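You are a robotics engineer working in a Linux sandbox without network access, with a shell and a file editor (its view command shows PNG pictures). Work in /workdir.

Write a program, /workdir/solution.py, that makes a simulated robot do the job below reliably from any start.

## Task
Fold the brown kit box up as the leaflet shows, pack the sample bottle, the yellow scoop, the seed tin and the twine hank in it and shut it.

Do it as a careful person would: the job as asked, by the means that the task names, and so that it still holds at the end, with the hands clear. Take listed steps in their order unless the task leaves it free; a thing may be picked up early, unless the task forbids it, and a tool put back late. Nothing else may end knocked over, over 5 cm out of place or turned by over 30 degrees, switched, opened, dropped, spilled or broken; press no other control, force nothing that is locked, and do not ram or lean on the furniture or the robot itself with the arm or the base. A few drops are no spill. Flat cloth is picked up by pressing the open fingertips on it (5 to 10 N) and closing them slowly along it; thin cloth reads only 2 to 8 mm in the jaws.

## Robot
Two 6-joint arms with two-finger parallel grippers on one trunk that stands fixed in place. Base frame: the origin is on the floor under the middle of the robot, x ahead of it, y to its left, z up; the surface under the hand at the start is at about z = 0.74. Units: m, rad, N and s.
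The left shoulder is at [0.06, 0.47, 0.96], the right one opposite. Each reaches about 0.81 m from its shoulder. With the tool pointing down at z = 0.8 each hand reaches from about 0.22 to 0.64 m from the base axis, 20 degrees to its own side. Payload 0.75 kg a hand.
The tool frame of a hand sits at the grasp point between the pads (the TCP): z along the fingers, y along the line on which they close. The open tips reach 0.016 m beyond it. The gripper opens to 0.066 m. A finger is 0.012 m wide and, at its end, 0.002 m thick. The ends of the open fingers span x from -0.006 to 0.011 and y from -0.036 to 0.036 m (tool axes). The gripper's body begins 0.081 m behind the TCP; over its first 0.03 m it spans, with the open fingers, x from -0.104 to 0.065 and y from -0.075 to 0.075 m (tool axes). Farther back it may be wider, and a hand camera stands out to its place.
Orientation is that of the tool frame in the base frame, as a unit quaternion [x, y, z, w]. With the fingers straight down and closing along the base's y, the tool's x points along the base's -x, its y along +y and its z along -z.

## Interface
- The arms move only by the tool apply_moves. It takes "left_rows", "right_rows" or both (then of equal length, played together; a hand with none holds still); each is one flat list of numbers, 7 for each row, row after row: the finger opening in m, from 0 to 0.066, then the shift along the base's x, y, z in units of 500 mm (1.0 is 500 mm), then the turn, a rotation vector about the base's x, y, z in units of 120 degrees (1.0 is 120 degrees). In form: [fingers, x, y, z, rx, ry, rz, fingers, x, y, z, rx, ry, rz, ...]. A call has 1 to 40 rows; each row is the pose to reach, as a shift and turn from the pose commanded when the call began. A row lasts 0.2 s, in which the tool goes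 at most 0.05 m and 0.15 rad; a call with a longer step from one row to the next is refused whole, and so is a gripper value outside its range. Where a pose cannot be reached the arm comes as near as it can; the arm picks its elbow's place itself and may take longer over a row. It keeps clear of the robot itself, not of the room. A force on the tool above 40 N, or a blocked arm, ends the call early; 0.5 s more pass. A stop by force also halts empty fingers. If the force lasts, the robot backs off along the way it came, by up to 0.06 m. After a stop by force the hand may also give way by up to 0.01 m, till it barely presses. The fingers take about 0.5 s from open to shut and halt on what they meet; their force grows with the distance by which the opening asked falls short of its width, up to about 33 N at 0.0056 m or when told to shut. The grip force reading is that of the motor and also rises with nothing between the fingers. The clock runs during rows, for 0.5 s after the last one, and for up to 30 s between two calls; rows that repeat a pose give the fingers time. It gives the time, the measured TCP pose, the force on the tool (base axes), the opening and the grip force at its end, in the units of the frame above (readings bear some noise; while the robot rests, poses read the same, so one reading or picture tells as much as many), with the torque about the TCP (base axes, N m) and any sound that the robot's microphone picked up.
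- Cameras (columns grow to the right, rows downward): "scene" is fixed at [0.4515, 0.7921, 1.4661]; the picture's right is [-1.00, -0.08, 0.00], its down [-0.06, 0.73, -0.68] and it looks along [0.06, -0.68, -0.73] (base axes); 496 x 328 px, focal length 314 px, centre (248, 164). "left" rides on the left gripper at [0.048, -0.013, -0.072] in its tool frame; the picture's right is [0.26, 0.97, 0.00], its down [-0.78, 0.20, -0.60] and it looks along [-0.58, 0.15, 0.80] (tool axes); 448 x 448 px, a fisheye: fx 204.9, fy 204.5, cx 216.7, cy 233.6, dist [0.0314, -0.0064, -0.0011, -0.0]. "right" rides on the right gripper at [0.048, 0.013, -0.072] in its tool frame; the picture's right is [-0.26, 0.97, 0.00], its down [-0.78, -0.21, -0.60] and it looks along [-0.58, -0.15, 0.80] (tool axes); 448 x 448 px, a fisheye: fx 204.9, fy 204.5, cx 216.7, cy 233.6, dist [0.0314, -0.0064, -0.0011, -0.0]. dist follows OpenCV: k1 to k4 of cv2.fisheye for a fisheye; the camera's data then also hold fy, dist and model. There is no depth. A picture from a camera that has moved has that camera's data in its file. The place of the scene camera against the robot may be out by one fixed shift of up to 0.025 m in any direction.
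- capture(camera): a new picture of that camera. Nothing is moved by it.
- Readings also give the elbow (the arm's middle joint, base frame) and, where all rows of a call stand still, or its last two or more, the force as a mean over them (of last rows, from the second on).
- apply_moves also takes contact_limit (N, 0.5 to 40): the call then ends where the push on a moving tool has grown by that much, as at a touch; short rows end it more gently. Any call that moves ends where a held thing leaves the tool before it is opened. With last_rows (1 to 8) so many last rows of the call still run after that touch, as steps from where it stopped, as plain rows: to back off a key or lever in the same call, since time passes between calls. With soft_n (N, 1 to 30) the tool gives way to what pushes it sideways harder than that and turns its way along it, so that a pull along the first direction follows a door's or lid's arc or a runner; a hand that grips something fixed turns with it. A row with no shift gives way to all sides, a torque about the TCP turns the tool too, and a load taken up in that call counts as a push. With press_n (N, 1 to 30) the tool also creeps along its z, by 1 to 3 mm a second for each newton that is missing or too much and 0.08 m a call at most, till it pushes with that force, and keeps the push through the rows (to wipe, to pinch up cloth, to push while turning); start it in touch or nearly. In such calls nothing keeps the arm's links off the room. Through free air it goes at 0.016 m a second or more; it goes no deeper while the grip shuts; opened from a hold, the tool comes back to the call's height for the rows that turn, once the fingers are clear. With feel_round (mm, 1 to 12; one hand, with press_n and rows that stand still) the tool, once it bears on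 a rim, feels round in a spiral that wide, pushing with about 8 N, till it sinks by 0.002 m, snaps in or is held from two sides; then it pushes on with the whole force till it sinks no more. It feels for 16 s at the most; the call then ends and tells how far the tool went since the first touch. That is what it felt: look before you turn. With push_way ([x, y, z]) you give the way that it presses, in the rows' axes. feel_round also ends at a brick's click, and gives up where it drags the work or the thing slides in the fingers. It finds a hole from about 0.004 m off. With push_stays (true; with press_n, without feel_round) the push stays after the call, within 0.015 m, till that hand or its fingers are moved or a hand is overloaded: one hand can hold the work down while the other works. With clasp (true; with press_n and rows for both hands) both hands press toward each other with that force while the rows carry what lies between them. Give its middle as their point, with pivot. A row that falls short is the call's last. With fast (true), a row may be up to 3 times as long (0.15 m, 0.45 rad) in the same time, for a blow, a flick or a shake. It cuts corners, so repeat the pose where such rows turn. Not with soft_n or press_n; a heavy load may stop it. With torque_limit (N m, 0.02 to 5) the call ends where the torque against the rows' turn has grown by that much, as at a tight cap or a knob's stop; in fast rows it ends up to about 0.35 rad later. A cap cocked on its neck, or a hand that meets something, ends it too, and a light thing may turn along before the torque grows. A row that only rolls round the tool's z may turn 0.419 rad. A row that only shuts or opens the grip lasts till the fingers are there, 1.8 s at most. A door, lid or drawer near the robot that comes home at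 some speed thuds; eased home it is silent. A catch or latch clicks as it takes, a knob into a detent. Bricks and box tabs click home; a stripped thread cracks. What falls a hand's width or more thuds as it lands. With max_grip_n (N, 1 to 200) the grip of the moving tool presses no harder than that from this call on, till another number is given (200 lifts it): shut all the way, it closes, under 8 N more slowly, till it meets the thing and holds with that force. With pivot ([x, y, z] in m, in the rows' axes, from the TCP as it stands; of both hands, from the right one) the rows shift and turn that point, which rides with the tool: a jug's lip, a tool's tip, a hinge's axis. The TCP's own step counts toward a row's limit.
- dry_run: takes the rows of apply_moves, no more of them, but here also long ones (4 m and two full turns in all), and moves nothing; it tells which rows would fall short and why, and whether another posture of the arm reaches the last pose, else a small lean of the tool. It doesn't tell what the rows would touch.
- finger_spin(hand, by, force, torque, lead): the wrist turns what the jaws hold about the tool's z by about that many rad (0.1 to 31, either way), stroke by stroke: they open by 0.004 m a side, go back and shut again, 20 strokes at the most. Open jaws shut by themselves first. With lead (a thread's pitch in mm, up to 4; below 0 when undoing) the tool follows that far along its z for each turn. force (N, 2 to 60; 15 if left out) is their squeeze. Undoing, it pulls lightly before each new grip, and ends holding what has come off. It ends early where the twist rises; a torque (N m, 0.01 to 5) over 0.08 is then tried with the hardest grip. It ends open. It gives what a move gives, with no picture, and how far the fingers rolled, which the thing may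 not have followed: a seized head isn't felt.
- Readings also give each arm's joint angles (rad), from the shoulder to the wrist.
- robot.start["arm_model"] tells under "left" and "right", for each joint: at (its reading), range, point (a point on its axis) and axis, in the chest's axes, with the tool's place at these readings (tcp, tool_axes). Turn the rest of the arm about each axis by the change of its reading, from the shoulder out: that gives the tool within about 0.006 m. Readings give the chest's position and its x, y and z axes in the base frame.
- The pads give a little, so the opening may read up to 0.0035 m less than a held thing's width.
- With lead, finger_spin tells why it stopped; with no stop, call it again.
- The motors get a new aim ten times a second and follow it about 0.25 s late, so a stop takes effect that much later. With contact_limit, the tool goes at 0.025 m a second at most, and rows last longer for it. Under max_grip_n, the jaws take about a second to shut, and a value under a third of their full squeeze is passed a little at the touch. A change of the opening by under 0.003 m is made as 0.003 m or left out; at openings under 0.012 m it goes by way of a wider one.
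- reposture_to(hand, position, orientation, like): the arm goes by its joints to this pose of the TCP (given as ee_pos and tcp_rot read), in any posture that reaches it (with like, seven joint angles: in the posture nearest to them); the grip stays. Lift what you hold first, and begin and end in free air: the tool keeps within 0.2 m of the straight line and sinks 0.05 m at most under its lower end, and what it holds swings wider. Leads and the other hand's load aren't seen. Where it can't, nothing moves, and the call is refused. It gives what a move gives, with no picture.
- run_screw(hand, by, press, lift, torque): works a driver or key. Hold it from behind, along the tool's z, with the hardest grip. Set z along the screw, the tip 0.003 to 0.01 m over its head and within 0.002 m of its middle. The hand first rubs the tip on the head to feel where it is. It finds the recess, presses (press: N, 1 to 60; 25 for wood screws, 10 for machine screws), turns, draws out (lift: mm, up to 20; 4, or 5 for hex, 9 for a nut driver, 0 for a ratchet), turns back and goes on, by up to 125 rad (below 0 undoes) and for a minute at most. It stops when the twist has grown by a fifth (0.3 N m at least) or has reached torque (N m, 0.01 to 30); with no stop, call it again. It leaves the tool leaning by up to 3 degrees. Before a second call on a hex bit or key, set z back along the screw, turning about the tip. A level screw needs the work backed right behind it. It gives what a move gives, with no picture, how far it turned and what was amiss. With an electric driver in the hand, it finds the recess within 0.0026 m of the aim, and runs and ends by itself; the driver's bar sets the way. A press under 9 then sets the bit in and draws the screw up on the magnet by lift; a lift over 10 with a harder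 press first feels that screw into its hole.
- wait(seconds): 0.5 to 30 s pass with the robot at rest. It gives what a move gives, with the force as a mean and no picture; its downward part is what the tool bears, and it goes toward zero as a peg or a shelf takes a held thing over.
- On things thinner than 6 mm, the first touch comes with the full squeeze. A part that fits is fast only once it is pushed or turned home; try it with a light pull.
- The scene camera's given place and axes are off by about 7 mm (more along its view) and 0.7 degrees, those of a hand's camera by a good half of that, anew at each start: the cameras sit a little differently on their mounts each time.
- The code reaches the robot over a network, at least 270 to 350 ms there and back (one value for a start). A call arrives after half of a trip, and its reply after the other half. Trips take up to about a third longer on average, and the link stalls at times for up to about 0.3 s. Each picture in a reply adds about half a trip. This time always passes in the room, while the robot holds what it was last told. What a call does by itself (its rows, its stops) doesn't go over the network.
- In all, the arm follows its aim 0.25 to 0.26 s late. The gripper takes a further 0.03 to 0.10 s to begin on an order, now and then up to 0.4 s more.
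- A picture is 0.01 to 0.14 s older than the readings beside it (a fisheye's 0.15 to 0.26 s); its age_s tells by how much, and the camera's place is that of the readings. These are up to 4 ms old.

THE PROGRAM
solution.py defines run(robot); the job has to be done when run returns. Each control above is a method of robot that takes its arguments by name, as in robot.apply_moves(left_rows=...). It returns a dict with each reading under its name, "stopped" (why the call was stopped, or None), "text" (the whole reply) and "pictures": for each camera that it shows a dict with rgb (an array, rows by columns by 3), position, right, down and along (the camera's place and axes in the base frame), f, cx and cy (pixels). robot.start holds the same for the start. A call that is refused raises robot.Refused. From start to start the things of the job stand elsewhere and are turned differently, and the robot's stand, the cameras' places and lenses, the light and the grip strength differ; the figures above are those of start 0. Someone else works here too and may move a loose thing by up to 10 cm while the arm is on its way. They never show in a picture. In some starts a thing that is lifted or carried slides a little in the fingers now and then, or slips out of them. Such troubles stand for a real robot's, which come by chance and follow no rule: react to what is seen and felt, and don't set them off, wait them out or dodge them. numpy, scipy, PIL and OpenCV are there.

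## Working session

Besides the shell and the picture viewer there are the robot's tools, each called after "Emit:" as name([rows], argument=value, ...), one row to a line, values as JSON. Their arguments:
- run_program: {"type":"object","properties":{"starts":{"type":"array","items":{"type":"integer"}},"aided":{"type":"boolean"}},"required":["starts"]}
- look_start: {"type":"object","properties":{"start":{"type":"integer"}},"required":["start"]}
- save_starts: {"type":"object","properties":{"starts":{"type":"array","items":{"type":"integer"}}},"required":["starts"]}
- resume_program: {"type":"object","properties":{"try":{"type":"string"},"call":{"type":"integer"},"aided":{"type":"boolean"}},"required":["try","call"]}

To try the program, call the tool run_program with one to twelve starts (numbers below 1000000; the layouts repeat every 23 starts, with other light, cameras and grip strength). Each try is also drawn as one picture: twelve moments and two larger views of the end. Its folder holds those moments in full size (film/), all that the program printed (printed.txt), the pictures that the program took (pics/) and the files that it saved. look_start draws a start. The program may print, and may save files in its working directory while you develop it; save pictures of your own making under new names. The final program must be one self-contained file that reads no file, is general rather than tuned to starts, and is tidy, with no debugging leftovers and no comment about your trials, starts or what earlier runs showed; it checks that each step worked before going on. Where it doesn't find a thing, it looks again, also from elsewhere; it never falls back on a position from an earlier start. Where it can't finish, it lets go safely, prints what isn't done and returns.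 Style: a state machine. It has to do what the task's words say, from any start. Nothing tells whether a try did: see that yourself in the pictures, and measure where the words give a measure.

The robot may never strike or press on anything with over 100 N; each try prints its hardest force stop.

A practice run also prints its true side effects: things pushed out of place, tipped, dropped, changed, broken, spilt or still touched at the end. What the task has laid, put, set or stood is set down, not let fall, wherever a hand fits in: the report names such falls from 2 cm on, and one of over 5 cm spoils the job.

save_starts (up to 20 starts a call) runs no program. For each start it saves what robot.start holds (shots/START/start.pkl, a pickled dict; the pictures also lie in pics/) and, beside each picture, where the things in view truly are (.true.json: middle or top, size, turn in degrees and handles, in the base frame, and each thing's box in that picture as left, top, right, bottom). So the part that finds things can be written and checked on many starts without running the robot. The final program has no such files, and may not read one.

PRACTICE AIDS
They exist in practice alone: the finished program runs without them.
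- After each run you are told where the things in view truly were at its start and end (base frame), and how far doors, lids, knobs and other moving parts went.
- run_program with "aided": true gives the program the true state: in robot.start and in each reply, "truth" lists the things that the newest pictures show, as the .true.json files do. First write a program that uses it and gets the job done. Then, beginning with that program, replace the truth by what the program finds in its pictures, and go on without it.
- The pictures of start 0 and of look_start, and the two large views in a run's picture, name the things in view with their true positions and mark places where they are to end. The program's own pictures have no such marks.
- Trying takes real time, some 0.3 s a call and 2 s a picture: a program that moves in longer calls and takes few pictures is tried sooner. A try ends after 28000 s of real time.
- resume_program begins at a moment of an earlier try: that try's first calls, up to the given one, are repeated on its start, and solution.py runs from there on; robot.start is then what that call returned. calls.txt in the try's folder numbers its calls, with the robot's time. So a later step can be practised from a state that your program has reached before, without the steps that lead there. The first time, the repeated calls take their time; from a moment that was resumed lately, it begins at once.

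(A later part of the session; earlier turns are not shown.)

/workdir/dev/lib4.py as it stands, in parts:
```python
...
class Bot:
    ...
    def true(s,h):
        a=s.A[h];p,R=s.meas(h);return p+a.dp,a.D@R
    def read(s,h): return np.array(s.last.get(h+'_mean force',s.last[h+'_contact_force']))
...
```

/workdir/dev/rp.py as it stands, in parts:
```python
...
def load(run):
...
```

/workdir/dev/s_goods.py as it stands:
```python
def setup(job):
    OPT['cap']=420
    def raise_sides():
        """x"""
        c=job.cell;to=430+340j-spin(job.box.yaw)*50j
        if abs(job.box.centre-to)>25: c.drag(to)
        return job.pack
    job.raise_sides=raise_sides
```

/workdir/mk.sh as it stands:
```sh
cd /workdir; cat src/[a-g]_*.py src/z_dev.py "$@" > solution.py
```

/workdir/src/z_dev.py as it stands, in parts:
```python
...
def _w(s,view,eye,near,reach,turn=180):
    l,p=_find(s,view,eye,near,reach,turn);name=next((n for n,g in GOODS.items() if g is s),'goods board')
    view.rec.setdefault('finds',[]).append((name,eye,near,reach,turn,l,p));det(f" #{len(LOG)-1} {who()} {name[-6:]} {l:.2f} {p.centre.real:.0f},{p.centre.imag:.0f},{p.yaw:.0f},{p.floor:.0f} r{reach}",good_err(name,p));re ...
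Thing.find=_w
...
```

Emit:
run_program(starts=[0,3,7,11,13,17], aided=true)

```text
start 0: the program ran to its end; ended at 4 s after 3 calls; force stops 0; side effects: none; picture: runs/068_start0/film.png
truly, at the start (base frame, m): brown kit box middle [0.47, 0.252, 0.741], turned -11.0 degrees; sample bottle middle [0.573, -0.021, 0.759], turned -90.0 degrees; brown kit box inside top [0.47, 0.254, 0.743], turned -11.0 degrees; yellow scoop middle [0.574, -0.127, 0.759], turned -90.0 degrees; seed tin middle [0.488, -0.013, 0.759], turned -90.0 degrees; twine hank middle [0.489, -0.123, 0.759], turned -90.0 degrees; brown kit box left front ear middle [0.332, 0.187, 0.741], turned to -0.0 degrees (shut 90.0, open 0.0); brown kit box left side middle [0.349, 0.276, 0.741], turned to 0.0 degrees (shut 90.0, open 0.0); brown kit box wall top middle [0.448, 0.141, 0.741], turned to -0.0 degrees (shut 90.0, open 0.0); brown kit box inner wall middle [0.444, 0.117, 0.741], turned to -0.0 degrees (shut 90.0, open 0.0); brown kit box front wall middle [0.453, 0.166, 0.741], turned to -0.0 degrees (shut 90.0, open 0.0); goods board middle [0.528, -0.068, 0.748], turned -90.0 degrees; brown kit box left back ear middle [0.366, 0.362, 0.741], turned to 0.0 degrees (shut 90.0, open 0.0); brown kit box back wall middle [0.487, 0.339, 0.741], turned to -0.0 degrees (shut 90.0, open 0.0); brown kit box right front ear middle [0.574, 0.14, 0.741], turned to -0.0 degrees (shut 90.0, open 0.0); brown kit box right side middle [0.591, 0.229, 0.741], turned to 0.0 degrees (shut 90.0, open 0.0)
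truly, at the end (base frame, m): brown kit box middle [0.47, 0.252, 0.741], turned -11.0 degrees; sample bottle middle [0.573, -0.021, 0.759], turned -90.0 degrees; brown kit box inside top [0.47, 0.254, 0.743], turned -11.0 degrees; yellow scoop middle [0.574, -0.127, 0.759], turned -90.0 degrees; seed tin middle [0.488, -0.013, 0.759], turned -90.0 degrees; twine hank middle [0.489, -0.123, 0.759], turned -90.0 degrees; brown kit box left side middle [0.349, 0.276, 0.741], turned to 0.0 degrees (shut 90.0, open 0.0); brown kit box left front ear middle [0.332, 0.187, 0.741], turned to -0.0 degrees (shut 90.0, open 0.0); brown kit box left back ear middle [0.366, 0.362, 0.741], turned to 0.0 degrees (shut 90.0, open 0.0); brown kit box front wall middle [0.453, 0.166, 0.741], turned to -0.0 degrees (shut 90.0, open 0.0); brown kit box back wall middle [0.487, 0.339, 0.741], turned to -0.0 degrees (shut 90.0, open 0.0); brown kit box wall top middle [0.448, 0.141, 0.741], turned to -0.0 degrees (shut 90.0, open 0.0); brown kit box inner wall middle [0.444, 0.117, 0.741], turned to -0.0 degrees (shut 90.0, open 0.0); brown kit box left lid wing middle [0.392, 0.445, 0.741], turned to 0.0 degrees (shut 90.0, open 0.0); brown kit box lid middle [0.502, 0.421, 0.741], turned to -0.0 degrees (shut 90.0, open 0.0); brown kit box right side middle [0.591, 0.229, 0.741], turned to 0.0 degrees (shut 90.0, open 0.0)
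truly, parts that move: brown kit box left front ear turns from 90 (shut) to 0 (open) degrees: -0 at the start, -0 to -0 on the way, -0 at the end; brown kit box left side turns from 90 (shut) to 0 (open) degrees: 0 at the start, 0 to 0 on the way, 0 at the end; brown kit box wall top turns from 90 (shut) to 0 (open) degrees: -0 at the start, -0 to -0 on the way, -0 at the end; brown kit box inner wall turns from 90 (shut) to 0 (open) degrees: -0 at the start, -0 to -0 on the way, -0 at the end; brown kit box front wall turns from 90 (shut) to 0 (open) degrees: -0 at the start, -0 to -0 on the way, -0 at the end; brown kit box left back ear turns from 90 (shut) to 0 (open) degrees: 0 at the start, 0 to 0 on the way, 0 at the end; brown kit box back wall turns from 90 (shut) to 0 (open) degrees: -0 at the start, -0 to -0 on the way, -0 at the end; brown kit box right front ear turns from 90 (shut) to 0 (open) degrees: -0 at the start, -0 to -0 on the way, -0 at the end

start 3: the program ran to its end; ended at 4 s after 3 calls; force stops 0; side effects: none; picture: runs/068_start3/film.png
truly, at the start (base frame, m): brown kit box middle [0.421, 0.289, 0.741], turned -76.0 degrees; sample bottle middle [0.431, -0.017, 0.759], turned 16.0 degrees; brown kit box inside top [0.423, 0.29, 0.743], turned -76.0 degrees; yellow scoop middle [0.534, 0.012, 0.759], turned 16.0 degrees; seed tin middle [0.446, -0.101, 0.759], turned 16.0 degrees; twine hank middle [0.552, -0.071, 0.759], turned 16.0 degrees; brown kit box front wall middle [0.335, 0.267, 0.741], turned to -0.0 degrees (shut 90.0, open 0.0); brown kit box wall top middle [0.311, 0.261, 0.741], turned to -0.0 degrees (shut 90.0, open 0.0); brown kit box inner wall middle [0.288, 0.255, 0.741], turned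 to -0.0 degrees (shut 90.0, open 0.0); brown kit box right front ear middle [0.364, 0.148, 0.741], turned to 0.0 degrees (shut 90.0, open 0.0); brown kit box right side middle [0.452, 0.17, 0.741], turned to 0.0 degrees (shut 90.0, open 0.0); brown kit box back wall middle [0.506, 0.311, 0.741], turned to -0.0 degrees (shut 90.0, open 0.0); brown kit box left front ear middle [0.303, 0.386, 0.741], turned to -0.0 degrees (shut 90.0, open 0.0); brown kit box left side middle [0.39, 0.409, 0.741], turned to 0.0 degrees (shut 90.0, open 0.0); brown kit box right back ear middle [0.536, 0.192, 0.741], turned to 0.0 degrees (shut 90.0, open 0.0); brown kit box left back ear middle [0.475, 0.43, 0.741], turned to 0.0 degrees (shut 90.0, open 0.0)
truly, at the end (base frame, m): brown kit box middle [0.421, 0.289, 0.741], turned -76.0 degrees; sample bottle middle [0.431, -0.017, 0.759], turned 16.0 degrees; brown kit box inside top [0.423, 0.29, 0.743], turned -76.0 degrees; yellow scoop middle [0.534, 0.012, 0.759], turned 16.0 degrees; seed tin middle [0.446, -0.101, 0.759], turned 16.0 degrees; twine hank middle [0.552, -0.071, 0.759], turned 16.0 degrees; brown kit box front wall middle [0.335, 0.267, 0.741], turned to -0.0 degrees (shut 90.0, open 0.0); brown kit box wall top middle [0.311, 0.261, 0.741], turned to -0.0 degrees (shut 90.0, open 0.0); brown kit box right side middle [0.452, 0.17, 0.741], turned to 0.0 degrees (shut 90.0, open 0.0); brown kit box inner wall middle [0.288, 0.255, 0.741], turned to -0.0 degrees (shut 90.0, open 0.0); brown kit box right front ear middle [0.364, 0.148, 0.741], turned to 0.0 degrees (shut 90.0, open 0.0); brown kit box back wall middle [0.506, 0.311, 0.741], turned to -0.0 degrees (shut 90.0, open 0.0); brown kit box left side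 middle [0.39, 0.409, 0.741], turned to 0.0 degrees (shut 90.0, open 0.0); brown kit box right back ear middle [0.536, 0.192, 0.741], turned to 0.0 degrees (shut 90.0, open 0.0); brown kit box left front ear middle [0.303, 0.386, 0.741], turned to -0.0 degrees (shut 90.0, open 0.0); brown kit box left back ear middle [0.475, 0.43, 0.741], turned to 0.0 degrees (shut 90.0, open 0.0)
truly, parts that move: brown kit box front wall turns from 90 (shut) to 0 (open) degrees: -0 at the start, -0 to -0 on the way, -0 at the end; brown kit box wall top turns from 90 (shut) to 0 (open) degrees: -0 at the start, -0 to -0 on the way, -0 at the end; brown kit box inner wall turns from 90 (shut) to 0 (open) degrees: -0 at the start, -0 to -0 on the way, -0 at the end; brown kit box right front ear turns from 90 (shut) to 0 (open) degrees: 0 at the start, 0 to 0 on the way, 0 at the end; brown kit box right side turns from 90 (shut) to 0 (open) degrees: 0 at the start, 0 to 0 on the way, 0 at the end; brown kit box back wall turns from 90 (shut) to 0 (open) degrees: -0 at the start, -0 to -0 on the way, -0 at the end; brown kit box left front ear turns from 90 (shut) to 0 (open) degrees: -0 at the start, -0 to -0 on the way, -0 at the end; brown kit box left side turns from 90 (shut) to 0 (open) degrees: 0 at the start, 0 to 0 on the way, 0 at the end

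start 7: the program ran to its end; ended at 4 s after 3 calls; force stops 0; side effects: none; picture: runs/068_start7/film.png
truly, at the start (base frame, m): brown kit box middle [0.306, 0.214, 0.741], turned 30.0 degrees; sample bottle middle [0.478, -0.252, 0.759], turned -177.0 degrees; brown kit box inside top [0.305, 0.215, 0.743], turned 30.0 degrees; yellow scoop middle [0.371, -0.257, 0.759], turned -177.0 degrees; seed tin middle [0.482, -0.166, 0.759], turned -177.0 degrees; twine hank middle [0.372, -0.172, 0.759], turned -177.0 degrees; goods board middle [0.429, -0.209, 0.748], turned -177.0 degrees; brown kit box left front ear middle [0.246, 0.074, 0.741], turned to -0.0 degrees (shut 90.0, open 0.0); brown kit box wall top middle [0.363, 0.116, 0.741], turned to -0.0 degrees (shut 90.0, open 0.0); brown kit box front wall middle [0.351, 0.138, 0.741], turned to -0.0 degrees (shut 90.0, open 0.0); brown kit box inner wall middle [0.376, 0.095, 0.741], turned to -0.0 degrees (shut 90.0, open 0.0); brown kit box left side middle [0.2, 0.152, 0.741], turned to 0.0 degrees (shut 90.0, open 0.0); brown kit box left back ear middle [0.156, 0.228, 0.741], turned to 0.0 degrees (shut 90.0, open 0.0); brown kit box right front ear middle [0.458, 0.198, 0.741], turned to -0.0 degrees (shut 90.0, open 0.0); brown kit box back wall middle [0.262, 0.29, 0.741], turned to -0.0 degrees (shut 90.0, open 0.0); brown kit box right side middle [0.413, 0.276, 0.741], turned to 0.0 degrees (shut 90.0, open 0.0)
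truly, at the end (base frame, m): brown kit box middle [0.306, 0.214, 0.741], turned 30.0 degrees; sample bottle middle [0.478, -0.252, 0.759], turned -177.0 degrees; brown kit box inside top [0.305, 0.215, 0.743], turned 30.0 degrees; yellow scoop middle [0.371, -0.257, 0.759], turned -177.0 degrees; twine hank middle [0.372, -0.172, 0.759], turned -177.0 degrees; brown kit box right side middle [0.413, 0.276, 0.741], turned to 0.0 degrees (shut 90.0, open 0.0); brown kit box right front ear middle [0.458, 0.198, 0.741], turned to -0.0 degrees (shut 90.0, open 0.0); brown kit box right back ear middle [0.368, 0.351, 0.741], turned to 0.0 degrees (shut 90.0, open 0.0); brown kit box front wall middle [0.351, 0.138, 0.741], turned to -0.0 degrees (shut 90.0, open 0.0); brown kit box back wall middle [0.262, 0.29, 0.741], turned to -0.0 degrees (shut 90.0, open 0.0); brown kit box wall top middle [0.363, 0.116, 0.741], turned to -0.0 degrees (shut 90.0, open 0.0); brown kit box inner wall middle [0.376, 0.095, 0.741], turned to -0.0 degrees (shut 90.0, open 0.0); goods board middle [0.429, -0.209, 0.748], turned -177.0 degrees; brown kit box right lid wing middle [0.316, 0.421, 0.741], turned to 0.0 degrees (shut 90.0, open 0.0); brown kit box lid middle [0.22, 0.362, 0.741], turned to -0.0 degrees (shut 90.0, open 0.0); brown kit box left side middle [0.2, 0.152, 0.741], turned to 0.0 degrees (shut 90.0, open 0.0)
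truly, parts that move: brown kit box left front ear turns from 90 (shut) to 0 (open) degrees: -0 at the start, -0 to -0 on the way, -0 at the end; brown kit box wall top turns from 90 (shut) to 0 (open) degrees: -0 at the start, -0 to -0 on the way, -0 at the end; brown kit box front wall turns from 90 (shut) to 0 (open) degrees: -0 at the start, -0 to -0 on the way, -0 at the end; brown kit box inner wall turns from 90 (shut) to 0 (open) degrees: -0 at the start, -0 to -0 on the way, -0 at the end; brown kit box left side turns from 90 (shut) to 0 (open) degrees: 0 at the start, 0 to 0 on the way, 0 at the end; brown kit box left back ear turns from 90 (shut) to 0 (open) degrees: 0 at the start, 0 to 0 on the way, 0 at the end; brown kit box right front ear turns from 90 (shut) to 0 (open) degrees: -0 at the start, -0 to -0 on the way, -0 at the end; brown kit box back wall turns from 90 (shut) to 0 (open) degrees: -0 at the start, -0 to -0 on the way, -0 at the end

start 11: the program ran to its end; ended at 5 s after 3 calls; force stops 0; side effects: none; picture: runs/068_start11/film.png
truly, at the start (base frame, m): brown kit box middle [0.338, 0.261, 0.741], turned -27.0 degrees; sample bottle middle [0.522, -0.063, 0.759], turned -167.0 degrees; brown kit box inside top [0.339, 0.263, 0.743], turned -27.0 degrees; yellow scoop middle [0.418, -0.087, 0.759], turned -167.0 degrees; seed tin middle [0.511, 0.021, 0.759], turned -167.0 degrees; twine hank middle [0.404, -0.003, 0.759], turned -167.0 degrees; brown kit box front wall middle [0.298, 0.183, 0.741], turned to -0.0 degrees (shut 90.0, open 0.0); brown kit box back wall middle [0.379, 0.34, 0.741], turned to -0.0 degrees (shut 90.0, open 0.0); brown kit box left side middle [0.229, 0.318,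 0.741], turned to 0.0 degrees (shut 90.0, open 0.0); brown kit box wall top middle [0.286, 0.161, 0.741], turned to -0.0 degrees (shut 90.0, open 0.0); brown kit box inner wall middle [0.275, 0.139, 0.741], turned to -0.0 degrees (shut 90.0, open 0.0); brown kit box left front ear middle [0.187, 0.237, 0.741], turned to -0.0 degrees (shut 90.0, open 0.0); brown kit box left back ear middle [0.269, 0.395, 0.741], turned to 0.0 degrees (shut 90.0, open 0.0); brown kit box right side middle [0.448, 0.205, 0.741], turned to 0.0 degrees (shut 90.0, open 0.0); brown kit box right front ear middle [0.406, 0.124, 0.741], turned to -0.0 degrees (shut 90.0, open 0.0); brown kit box right back ear middle [0.487, 0.283, 0.741], turned to 0.0 degrees (shut 90.0, open 0.0)
truly, at the end (base frame, m): brown kit box middle [0.338, 0.261, 0.741], turned -27.0 degrees; sample bottle middle [0.522, -0.063, 0.759], turned -167.0 degrees; brown kit box inside top [0.339, 0.263, 0.743], turned -27.0 degrees; yellow scoop middle [0.418, -0.087, 0.759], turned -167.0 degrees; seed tin middle [0.511, 0.021, 0.759], turned -167.0 degrees; twine hank middle [0.404, -0.003, 0.759], turned -167.0 degrees; brown kit box right side middle [0.448, 0.205, 0.741], turned to 0.0 degrees (shut 90.0, open 0.0); brown kit box back wall middle [0.379, 0.34, 0.741], turned to -0.0 degrees (shut 90.0, open 0.0); brown kit box right back ear middle [0.487, 0.283, 0.741], turned to 0.0 degrees (shut 90.0, open 0.0); brown kit box front wall middle [0.298, 0.183, 0.741], turned to -0.0 degrees (shut 90.0, open 0.0); brown kit box right front ear middle [0.406, 0.124, 0.741], turned to -0.0 degrees (shut 90.0, open 0.0); brown kit box wall top middle [0.286, 0.161, 0.741], turned to -0.0 degrees (shut 90.0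, open 0.0); brown kit box lid middle [0.417, 0.413, 0.741], turned to -0.0 degrees (shut 90.0, open 0.0); brown kit box right lid wing middle [0.518, 0.364, 0.741], turned to 0.0 degrees (shut 90.0, open 0.0); brown kit box inner wall middle [0.275, 0.139, 0.741], turned to -0.0 degrees (shut 90.0, open 0.0); brown kit box left side middle [0.229, 0.318, 0.741], turned to 0.0 degrees (shut 90.0, open 0.0)
truly, parts that move: brown kit box front wall turns from 90 (shut) to 0 (open) degrees: -0 at the start, -0 to -0 on the way, -0 at the end; brown kit box back wall turns from 90 (shut) to 0 (open) degrees: -0 at the start, -0 to -0 on the way, -0 at the end; brown kit box left side turns from 90 (shut) to 0 (open) degrees: 0 at the start, 0 to 0 on the way, 0 at the end; brown kit box wall top turns from 90 (shut) to 0 (open) degrees: -0 at the start, -0 to -0 on the way, -0 at the end; brown kit box inner wall turns from 90 (shut) to 0 (open) degrees: -0 at the start, -0 to -0 on the way, -0 at the end; brown kit box left front ear turns from 90 (shut) to 0 (open) degrees: -0 at the start, -0 to -0 on the way, -0 at the end; brown kit box left back ear turns from 90 (shut) to 0 (open) degrees: 0 at the start, 0 to 0 on the way, 0 at the end; brown kit box right side turns from 90 (shut) to 0 (open) degrees: 0 at the start, 0 to 0 on the way, 0 at the end

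start 13: the program ran to its end; ended at 4 s after 3 calls; force stops 0; side effects: none; picture: runs/068_start13/film.png
truly, at the start (base frame, m): brown kit box middle [0.407, 0.313, 0.741], turned 143.0 degrees; sample bottle middle [0.485, 0.026, 0.759], turned -5.0 degrees; brown kit box inside top [0.406, 0.311, 0.743], turned 143.0 degrees; yellow scoop middle [0.591, 0.017, 0.759], turned -5.0 degrees; seed tin middle [0.469, -0.058, 0.759], turned -5.0 degrees; twine hank middle [0.578, -0.067, 0.759], turned -5.0 degrees; brown kit box back wall middle [0.354, 0.242, 0.741], turned to -0.0 degrees (shut 90.0, open 0.0); brown kit box left lid wing middle [0.392, 0.106, 0.741], turned to 0.0 degrees (shut 90.0, open 0.0); goods board middle [0.527, -0.023, 0.748], turned -5.0 degrees; brown kit box lid middle [0.304, 0.176, 0.741], turned to -0.0 degrees (shut 90.0, open 0.0); brown kit box lid flap middle [0.256, 0.113, 0.741], turned to 0.0 degrees (shut 90.0, open 0.0); brown kit box left back ear middle [0.452, 0.169, 0.741], turned to 0.0 degrees (shut 90.0, open 0.0); brown kit box right back ear middle [0.256, 0.317, 0.741], turned to 0.0 degrees (shut 90.0, open 0.0); brown kit box right lid wing middle [0.212, 0.242, 0.741], turned to 0.0 degrees (shut 90.0, open 0.0); brown kit box left side middle [0.505, 0.239, 0.741], turned to 0.0 degrees (shut 90.0, open 0.0); brown kit box right side middle [0.308, 0.387, 0.741], turned to 0.0 degrees (shut 90.0, open 0.0)
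truly, at the end (base frame, m): brown kit box middle [0.407, 0.313, 0.741], turned 143.0 degrees; sample bottle middle [0.485, 0.026, 0.759], turned -5.0 degrees; brown kit box inside top [0.406, 0.311, 0.743], turned 143.0 degrees; yellow scoop middle [0.591, 0.017, 0.759], turned -5.0 degrees; seed tin middle [0.469, -0.058, 0.759], turned -5.0 degrees; twine hank middle [0.578, -0.067, 0.759], turned -5.0 degrees; brown kit box back wall middle [0.354, 0.242, 0.741], turned to -0.0 degrees (shut 90.0, open 0.0); brown kit box left back ear middle [0.452, 0.169, 0.741], turned to 0.0 degrees (shut 90.0, open 0.0); brown kit box left side middle [0.505, 0.239, 0.741], turned to 0.0 degrees (shut 90.0, open 0.0); brown kit box lid middle [0.304, 0.176, 0.741], turned to -0.0 degrees (shut 90.0, open 0.0); brown kit box front wall middle [0.46, 0.383, 0.741], turned to -0.0 degrees (shut 90.0, open 0.0); brown kit box left lid wing middle [0.392, 0.106, 0.741], turned to 0.0 degrees (shut 90.0, open 0.0); brown kit box right back ear middle [0.256, 0.317, 0.741], turned to 0.0 degrees (shut 90.0, open 0.0); brown kit box right side middle [0.308, 0.387, 0.741], turned to 0.0 degrees (shut 90.0, open 0.0); brown kit box wall top middle [0.475, 0.403, 0.741], turned to -0.0 degrees (shut 90.0, open 0.0); brown kit box left front ear middle [0.559, 0.311, 0.741], turned to -0.0 degrees (shut 90.0, open 0.0)
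truly, parts that move: brown kit box back wall turns from 90 (shut) to 0 (open) degrees: -0 at the start, -0 to -0 on the way, -0 at the end; brown kit box left lid wing turns from 90 (shut) to 0 (open) degrees: 0 at the start, 0 to 0 on the way, 0 at the end; brown kit box lid turns from 90 (shut) to 0 (open) degrees: -0 at the start, -0 to -0 on the way, -0 at the end; brown kit box lid flap turns from 90 (shut) to 0 (open) degrees: 0 at the start, 0 to 0 on the way, 0 at the end; brown kit box left back ear turns from 90 (shut) to 0 (open) degrees: 0 at the start, 0 to 0 on the way, 0 at the end; brown kit box right back ear turns from 90 (shut) to 0 (open) degrees: 0 at the start, 0 to 0 on the way, 0 at the end; brown kit box right lid wing turns from 90 (shut) to 0 (open) degrees: 0 at the start, 0 to 0 on the way, 0 at the end; brown kit box left side turns from 90 (shut) to 0 (open) degrees: 0 at the start, 0 to 0 on the way, 0 at the end

start 17: the program ran to its end; ended at 4 s after 3 calls; force stops 0; side effects: none; picture: runs/068_start17/film.png
truly, at the start (base frame, m): brown kit box middle [0.467, 0.322, 0.741], turned 29.0 degrees; sample bottle middle [0.611, -0.046, 0.759], turned -109.0 degrees; brown kit box inside top [0.466, 0.323, 0.743], turned 29.0 degrees; yellow scoop middle [0.576, -0.147, 0.759], turned -109.0 degrees; seed tin middle [0.534, -0.011, 0.759], turned -109.0 degrees; twine hank middle [0.498, -0.115, 0.759], turned -109.0 degrees; brown kit box left front ear middle [0.403, 0.183, 0.741], turned to -0.0 degrees (shut 90.0, open 0.0); brown kit box left side middle [0.359, 0.262, 0.741], turned to 0.0 degrees (shut 90.0, open 0.0); brown kit box front wall middle [0.51, 0.245, 0.741], turned to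 -0.0 degrees (shut 90.0, open 0.0); brown kit box wall top middle [0.522, 0.223, 0.741], turned to -0.0 degrees (shut 90.0, open 0.0); brown kit box inner wall middle [0.534, 0.202, 0.741], turned to -0.0 degrees (shut 90.0, open 0.0); brown kit box left back ear middle [0.317, 0.338, 0.741], turned to 0.0 degrees (shut 90.0, open 0.0); brown kit box back wall middle [0.424, 0.399, 0.741], turned to -0.0 degrees (shut 90.0, open 0.0); brown kit box left lid wing middle [0.283, 0.418, 0.741], turned to 0.0 degrees (shut 90.0, open 0.0); brown kit box right front ear middle [0.618, 0.303, 0.741], turned to -0.0 degrees (shut 90.0, open 0.0); brown kit box right side middle [0.574, 0.382, 0.741], turned to 0.0 degrees (shut 90.0, open 0.0)
truly, at the end (base frame, m): brown kit box middle [0.467, 0.322, 0.741], turned 29.0 degrees; brown kit box inside top [0.466, 0.323, 0.743], turned 29.0 degrees; yellow scoop middle [0.576, -0.147, 0.759], turned -109.0 degrees; seed tin middle [0.534, -0.011, 0.759], turned -109.0 degrees; brown kit box left side middle [0.359, 0.262, 0.741], turned to 0.0 degrees (shut 90.0, open 0.0); brown kit box left front ear middle [0.403, 0.183, 0.741], turned to -0.0 degrees (shut 90.0, open 0.0); brown kit box front wall middle [0.51, 0.245, 0.741], turned to -0.0 degrees (shut 90.0, open 0.0); brown kit box left back ear middle [0.317, 0.338, 0.741], turned to 0.0 degrees (shut 90.0, open 0.0); brown kit box wall top middle [0.522, 0.223, 0.741], turned to -0.0 degrees (shut 90.0, open 0.0); brown kit box back wall middle [0.424, 0.399, 0.741], turned to -0.0 degrees (shut 90.0, open 0.0); brown kit box inner wall middle [0.534, 0.202, 0.741], turned to -0.0 degrees (shut 90.0, open 0.0); brown kit box left lid wing middle [0.283, 0.418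, 0.741], turned to 0.0 degrees (shut 90.0, open 0.0); brown kit box lid middle [0.383, 0.471, 0.741], turned to -0.0 degrees (shut 90.0, open 0.0); brown kit box right side middle [0.574, 0.382, 0.741], turned to 0.0 degrees (shut 90.0, open 0.0); brown kit box right front ear middle [0.618, 0.303, 0.741], turned to -0.0 degrees (shut 90.0, open 0.0); brown kit box right back ear middle [0.531, 0.458, 0.741], turned to 0.0 degrees (shut 90.0, open 0.0)
truly, parts that move: brown kit box left front ear turns from 90 (shut) to 0 (open) degrees: -0 at the start, -0 to -0 on the way, -0 at the end; brown kit box left side turns from 90 (shut) to 0 (open) degrees: 0 at the start, 0 to 0 on the way, 0 at the end; brown kit box front wall turns from 90 (shut) to 0 (open) degrees: -0 at the start, -0 to -0 on the way, -0 at the end; brown kit box wall top turns from 90 (shut) to 0 (open) degrees: -0 at the start, -0 to -0 on the way, -0 at the end; brown kit box inner wall turns from 90 (shut) to 0 (open) degrees: -0 at the start, -0 to -0 on the way, -0 at the end; brown kit box left back ear turns from 90 (shut) to 0 (open) degrees: 0 at the start, 0 to 0 on the way, 0 at the end; brown kit box back wall turns from 90 (shut) to 0 (open) degrees: -0 at the start, -0 to -0 on the way, -0 at the end; brown kit box left lid wing turns from 90 (shut) to 0 (open) degrees: 0 at the start, 0 to 0 on the way, 0 at the end
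```

```bash
cd /workdir; cat runs/068_start0/out.txt | tail -12
```

```text
  File "solution.py", line 347, in send
    self.call('apply_moves', **{f'{arm.name}_rows': flat[arm][:count].ravel().tolist() for arm in rows}, **options)
    ~~~~~~~~~^^^^^^^^^^^^^^^^^^^^^^^^^^^^^^^^^^^^^^^^^^^^^^^^^^^^^^^^^^^^^^^^^^^^^^^^^^^^^^^^^^^^^^^^^^^^^^^^^^^^^^
  File "solution.py", line 318, in call
    self.reply = getattr(self.robot, tool)(**arguments)
                 ~~~~~~~~~~~~~~~~~~~~~~~~~^^^^^^^^^^^^^
  File "solution.py", line 1984, in f
    if s.n and s.last['clock']>OPT.get('cap',1700): raise SystemError('time cap')
               ~~~~~~^^^^^^^^^
KeyError: 'clock'

end t3 ttle:153,-248,19,-79 coop:174,-352,19,-79  tin:68,-257,19,-79 hank:90,-364,19,-79
```

```bash
cd /workdir; sed -i "s/if s.n and s.last\['clock'\]>OPT.get('cap',1700)/if CELL[0].reply['clock']>OPT.get('cap',1700)/" src/z_dev.py; bash mk.sh dev/s_goods.py; cat > dev/smoke.py <<'E'
# runs solution.py on a robot that never moves, to catch plain errors in the picture code
import pickle,os,json,glob,sys
st=pickle.load(open('/workdir/shots/4/start.pkl','rb'));st['truth']=json.load(open('/workdir/shots/4/pics/000_scene.true.json'))['things']
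class R:
    start=st;n=0
    class Refused(Exception): pass
    def capture(s,camera): return dict(text='',pictures={camera:st['pictures'][camera]},truth=st['truth'])
    def __getattr__(s,k):
        def f(**a): R.n+=1;return dict(st,clock=R.n*float(sys.argv[1]),stopped=None,text='clock')
        return f
os.chdir('/tmp');G={'__name__':'s'};exec(compile(open('/workdir/solution.py').read(),'solution.py','exec'),G);G['run'](R());print(open('det.txt').read()[-2500:])
E
timeout 300 python dev/smoke.py 16 | grep -v "^   c" | cut -c1-150 | tail -32
```

```text
Traceback (most recent call last):
  File "/workdir/dev/smoke.py", line 11, in <module>
    os.chdir('/tmp');G={'__name__':'s'};exec(compile(open('/workdir/solution.py').read(),'solution.py','exec'),G);G['run'](R());print(open('det.txt').read()[-2500:])
                                                                                                                  ~~~~~~~~^^^^^
  File "solution.py", line 2056, in run
    pickle.dump(LOG,open('log.pkl','wb'))
    ~~~~~~~~~~~^^^^^^^^^^^^^^^^^^^^^^^^^^
_pickle.PicklingError: Can't pickle <class 's.Place'>: import of module 's' failed
```

```bash
cd /workdir; sed -i "s/append((name,eye,near,reach,turn,l,p))/append((name,eye,tuple(near),reach,turn,l,tuple(p)))/" src/z_dev.py; bash mk.sh dev/s_goods.py; timeout 300 python dev/smoke.py 16 | grep -v "^   c" | cut -c1-150 | tail -32; grep -v "^   c" /tmp/det.txt | head -8 | cut -c1-150
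```

```text
34 F1/0 g66.0/66/0
 #4 spot  scoop 0.39 524,467,-23,743 r190 d52,458,-36 z759 t0
 #4 spot  scoop 0.39 525,467,-27,740 r20 d53,458,-40 z759 t0
 #5 spot  scoop 0.78 419,-17,-144,750 r190 d-53,-26,-157 z759 t0
search  c5 t48+128 
 #6 spot bottle 0.82 358,-21,15,750 r35 d-10,-6,2 z759 t0
 #7 spot bottle 0.82 358,-21,15,750 r35 d-10,-6,2 z759 t0
RECOVER the sample bottle is not in the jaws
 #8 survey  410,315,-35 d-2,-7,-2 t0 0.1s
survey  c24 t256+16 
 #9 spot bottle 0.84 362,3,10,750 r190 d-6,18,-3 z759 t0
search  c26 t272+16 
 #10 spot bottle 0.82 357,-21,15,750 r35 d-11,-6,2 z759 t0
 #11 spot bottle 0.82 357,-21,15,750 r35 d-11,-6,2 z759 t0
RECOVER the sample bottle is not in the jaws
 #12 survey  410,315,-35 d-2,-7,-2 t0 0.1s
survey  c37 t400+16 
search  c39 t416+16 
ch
    view = cell.view(arm)
  File "solution.py", line 1993, in _v
    v=_view(s,arm);v.rec=dict(cam=arm.name,pic=v.lens,last={k:x for k,x in s.reply.items() if k not in('pictures','truth','text')},truth=s.robot.last.
  File "solution.py", line 862, in view
    view = View(arm, self.robot.capture(camera=arm.name)['pictures'][arm.name])
                     ~~~~~~~~~~~~~~~~~~^^^^^^^^^^^^^^^^^
  File "solution.py", line 1984, in f
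    if CELL[0].reply['clock']>OPT.get('cap',1700): raise SystemError('time cap')
                                                   ^^^^^^^^^^^^^^^^^^^^^^^^^^^^^
SystemError: time cap

end t432 ttle:147,-307,19,46 coop:221,-230,19,46  tin:202,-372,19,46 hank:278,-293,19,46

 #0 find_things  410,316,-35 d-2,-6,-2 t0 2.1s
 #1 find_board  board 0.59 412,-53,12,750 r250 d-12,-5,-1 z748 t0
 #2 spot bottle 0.84 362,3,10,750 r190 d-6,18,-3 z759 t0
 #2 spot  scoop 0.64 467,19,13,750 r190 d-5,10,0 z759 t0
 #2 spot ed tin 0.79 367,-82,9,750 r190 d-12,18,-4 z759 t0
 #2 spot e hank 0.72 475,-63,10,750 r190 d-11,12,-3 z759 t0
 #3 spot  scoop 0.64 466,18,14,750 r190 d-6,9,1 z759 t0
 #4 spot  scoop 0.39 524,467,-23,743 r190 d52,458,-36 z759 t0
```

```bash
cd /workdir; ls runs/065*; cat runs/065*/out.txt | cut -c1-170 | tail -48; cat dev/rp.py; cat dev/replay_old.py | head -30
```

```text
calls.pkl
calls.txt
det.txt
film
film.png
log.pkl
out.txt
pics
printed.txt
solution.py
texts.pkl
pin (193, 0.7877551020408163) [-0. -0.  2.] 23:0,-0,24 r0.71
flap psi70 r0.45 2 B>45 18 Z>95 = 49 in 28s
up (2.0, 17.1) [[2.5, 178.9], [4.0, 180.3]] 9:5,2,-1 g 2.0 17.3 box 380,232,1 -24 t0 fro=90.6 top=85.3 inn=93.7 bac=76.7 lid=11.1 fla=47.1 siR=88.9 feR=90.7 beR=88.4 siL=
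free [[120.0, 159.2], [149.8, 157.3]] 8:-1,1,-0 g 29.8 0.0 box 380,232,1 -24 t0 fro=89.9 bac=33.4 fla=49.7 beR=84.4 siL=89.0 feL=89.6 (157, 0.83)
cam (-1, 0)
back [[-53.7, 150.2], [12.3, 149.8]] 3:1,-2,4 g 66.0 0.1 box 380,232,1 -24 t1 fro=90.6 lid=7.5 fla=49.6 siR=89.0 beR=88.6 feL=90.0 beL=88.6 
l64 [[-137.2, 140.3], [-81.2, 105.4]] 4:1,5,-2 g 66.0 0.0 box 380,232,1 -24 t0 fro=89.9 top=85.4 bac=90.6 lid=51.9 feL=89.6 
away [[-137.3, 140.5], [-81.3, 105.5]] 3:-0,4,-1 g 66.0 0.1 box 380,232,0 -24 t0 fro=89.3 top=85.3 lid=51.8 beL=90.0 
    right [  24.8 -104.7  101.2] 9:3,5,0
l64 [[-146.7, 127.3], [-90.9, 92.1]] 1:0,0,-0 g 66.0 0.1 box 380,230,0 -24 t0 lid=60.7 
    b91 s28.7 th49.6 c57.5 tip [-74.9  92.6]
land [[-146.7, 127.3], [-90.9, 92.1]] 2:-1,-1,-1 g 66.0 0.1 box 380,231,0 -24 t0 bac=90.5 lid=66.1 fla=53.1 siR=88.9 beL=89.9 
    right [ 24.3 -66.5  84.9] 13:-8,-15,3
    b90 s23.4 th53.1 c22.8 tip [-77.7  77.4]
lift [[-46.6, 157.7], [9.3, 122.5]] 12:1,-0,-1 g 66.0 0.1 box 380,231,0 -24 t0 bac=90.4 
    b90 s23.5 th53.1 c22.5 tip [-77.6  77.7]
behind [[8.0, 26.5], [8.4, 26.1]] 14:-0,1,2 g 66.0 0.0 box 380,231,0 -24 t0  
    b90 s23.5 th53.1 c22.7 tip [-77.6  77.7]
bend74 [[-5.5, 25.2], [-5.1, 25.2]] 4:2,6,1 g 66.0 0.0 box 380,231,0 -24 t0 bac=88.2 lid=66.5 fla=79.8 
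    right [ 23.9 -67.2  80.7] 8:0,2,3
    b88 s25.3 th79.8 c21.6 tip [-64.7  69.5]
bend88 [[-14.7, 25.1], [-13.8, 25.2]] 4:4,4,2 g 66.0 0.1 box 373,212,0 -25 t0 bac=83.7 lid=70.9 fla=98.1 
    right [ 23.9 -60.1  72. ] 4:-0,-0,2
    b84 s25.4 th98.1 c26.4 tip [-51.5  64.1]
bend99.0 [[-21.5, 25.0], [-20.5, 25.3]] 4:3,3,1 g 66.0 0.1 box 370,206,0 -25 t0 bac=84.3 lid=73.5 fla=111.6 wiL=89.7 
    right [ 25.2 -50.6  63.8] 2:-2,-4,3
    b84 s22.2 th111.6 c26.8 tip [-44.8  55.9]
bend100.0 [[-21.5, 26.0], [-20.2, 26.3]] 6:0,4,2 g 66.0 0.1 box 371,206,0 -25 t0 bac=84.9 lid=76.6 fla=109.5 wiL=89.5 
    right [ 25.5 -46.7  57.1] 3:-3,-5,2
    b85 s18.5 th109.5 c26.5 tip [-47.   48.5]
in [[-20.9, 26.1], [-19.7, 26.3]] 6:3,-4,1 g 66.0 0.1 box 371,207,0 -25 t0 fro=89.4 bac=85.9 lid=82.5 fla=104.6 wiL=89.3 
    right [ 25.6 -49.8  46.1] 6:-4,-8,4
    b86 s11.6 th104.6 c23.2 tip [-50.4  34.3]
let [[-3.0, 24.3], [-2.6, 24.4]] 1:-1,1,1 g 66.0 0.1 box 371,206,5 -25 t3 fro=89.3 bac=86.0 lid=83.6 fla=96.8 wiL=89.2 
    right [ 25.5 -57.2  47.2] 7:-4,-9,10
    b86 s10.4 th96.8 c20.7 tip [-55.   31.9]
out [[0.3, 112.9], [0.7, 112.9]] 8:-0,1,0 g 66.0 0.1 box 371,206,5 -25 t3  
    b86 s10.4 th96.8 c20.8 tip [-55.   31.9]
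down [[-93.4, 35.2], [-91.3, 34.2]] 7:0,-2,6 g 2.4 0.0 box 371,206,5 -25 t3 bac=87.5 lid=95.6 fla=84.0 siR=89.7 siL=89.7 feL=89.5 wiL=88.9 
out [[-94.8, 35.2], [-92.7, 34.2]] 6:-3,-1,4 g 2.4 0.0 box 371,206,5 -25 t3 bac=87.2 lid=95.9 fla=83.6 beL=89.4 
    right [  24.4 -105.1   75.1] 14:2,4,-0
off [[-92.4, 59.8], [-89.8, 58.5]] 9:0,1,1 g 3.0 0.1 box 371,206,5 -25 t3 lid=95.8 fla=83.7 
free  5:-4,3,-5 g 3.0 0.0 box 370,195,0 -34 t0 fro=89.3 top=85.3 inn=93.7 bac=87.2 lid=95.8 fla=83.7 siR=89.7 feR=90.7 beR=88.6 wiR=87.9 siL=89.7 feL=89.5 beL=89.4 wiL=88
# replay helpers for logs of the src/ program
import pickle,glob,sys,os,numpy as np
G={'__name__':'rp'}
for f in sorted(glob.glob('/workdir/src/[a-g]_*.py')): exec(compile(open(f).read(),f,'exec'),G)
globals().update({k:v for k,v in G.items() if not k.startswith('__')})
np.set_printoptions(precision=1,suppress=True,linewidth=200)
TR={'front':'front wall','top':'wall top','inner':'inner wall','back':'back wall','lid':'lid','flap':'lid flap',**{n:n.replace('wing','lid wing') for n in PANELS if ' ' in n}}
def short(k): return ''.join(w[0] for w in k.split()) if ' ' in k else {'front':'F','top':'T','inner':'I','back':'B','lid':'L'}.get(k,k)
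class R0: pass
def load(run):
    L=pickle.load(open(f'/workdir/runs/{run}/log.pkl','rb'));T={}
    for rec in L:
        now={t['name'].replace('brown kit box ',''):t for t in rec['truth'] or []};T.update(now);rec['T']=dict(T);rec['fresh']=set(now)
        b=now.get('brown kit box');rec['box']=None
        if b: rec['box']=(b['centre'][0]*1000,b['centre'][1]*1000,b['yaw'],b.get('tilt',0))
        elif 'inside top' in now:
            t=now['inside top'];y=np.radians(t['yaw']);rec['box']=(t['centre'][0]*1000+1.5*np.sin(y),t['centre'][1]*1000-1.5*np.cos(y),t['yaw'],t.get('tilt',0))
        rec['ang']={k:T[w]['now'] for k,w in TR.items() if w in T}
    return L
def view_of(rec):
    rig=R0();rig.reply=rec['last'];arm=Arm(rig,rec['cam']);v=View(arm,rec['pic']);v.lever=v.lever+rec['mount'];return v
def true_x(rec,x):
    x=x.copy();x[:2]=rec['box'][:2];x[2:5]=TABLE,0,0;x[5]+=wrap(rec['box'][2]-x[5])
    for k,a in rec['ang'].items(): x[6+NUMBER[k]]=a
    return x
def draw(v,box,x,scale=2,colour=(0,255,0),im=None):
    if im is None: im=cv2.resize(v.rgb[...,::-1],None,fx=scale,fy=scale,interpolation=cv2.INTER_CUBIC)
    rows,px,n,kind=box.edges(v,x)
    for p,k in zip(px,kind): cv2.circle(im,tuple(np.int32((p+0.5)*scale)),1,colour,-1)
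    return im
# replays old-format logs through the new tracker
import sys,pickle,time,numpy as np
G={'__name__':'x'};exec(open('src/a_core.py').read()+open('src/b_model.py').read(),G);globals().update({k:v for k,v in G.items() if k[:2]!='__'})
TR={'front':'front wall','top':'wall top','inner':'inner wall','back':'back wall','lid':'lid','flap':'lid flap'}
for n in PANELS:
    if ' ' in n: TR[n]=n.replace('wing','lid wing')
class R: pass
def run(d,verbose=0):
    L=pickle.load(open(f'runs/{d}/log.pkl','rb'));r=R();r.start=L[0]['last'];rig=Rig(r);box=Box();T={};old={};mount={};rng=np.random.default_rng(0);first=True;bad=0;n=0;t0=time.time()
    for i,e in enumerate(L):
        for t in e['truth'] or []: T[t['name'].replace('brown kit box ','')]=t
        names=[t['name'] for t in e['truth'] or []]
        if 'brown kit box' not in names and 'brown kit box inside top' in names:
            t=T['inside top'];y=np.radians(t['yaw']);T['brown kit box']=dict(centre=[t['centre'][0]+0.0015*np.sin(y),t['centre'][1]-0.0015*np.cos(y),0],yaw=t['yaw'],tilt=t.get('tilt',0))
        if e['cam']=='scene': continue
        rig.reply=e['last'];arm=getattr(rig,e['cam']);v=View(arm,e['pic'])
        if arm not in mount: mount[arm]=v.mount_error()
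        v.lever=v.lever+v.R@mount[arm];b=T['brown kit box'];c=complex(*b['centre'][:2])*1000;now={k:T[w]['now'] for k,w in TR.items() if w in T}
        search=(24,10,4)
        if first:
            for k,a in now.items(): box.x[6+NUMBER[k]]=a
            search=(160,180,14);box.x[5]=0
        else:
            if abs(c-old['c'])>15 or abs(wrap(b['yaw']-old['yaw']))>8: box.moved(box.centre+c-old['c']+complex(*rng.normal(0,5,2)),box.yaw+wrap(b['yaw']-old['yaw'])+rng.normal(0,3),6)
            for k,a in now.items():
                if k in('top','inner'):
                    a=now.get('top',0)+now.get('inner',0);o=rng.uniform(-12,12)
                    if abs(a-old.get('top',0)-old.get('inner',0))>4: box.doubt('inner',a+o-20,a+o+20)
                elif abs(a-old.get(k,0))>5: o=rng.uniform(-12,12);box.doubt(k,a+o-20,a+o+20)
        old=dict(now,c=c,yaw=b['yaw']);first=False;box.doubts=dict(sorted(box.doubts.items(),key=lambda kv:'ear' in kv[0]));dd=list(box.doubts);msg='';n+=1
```

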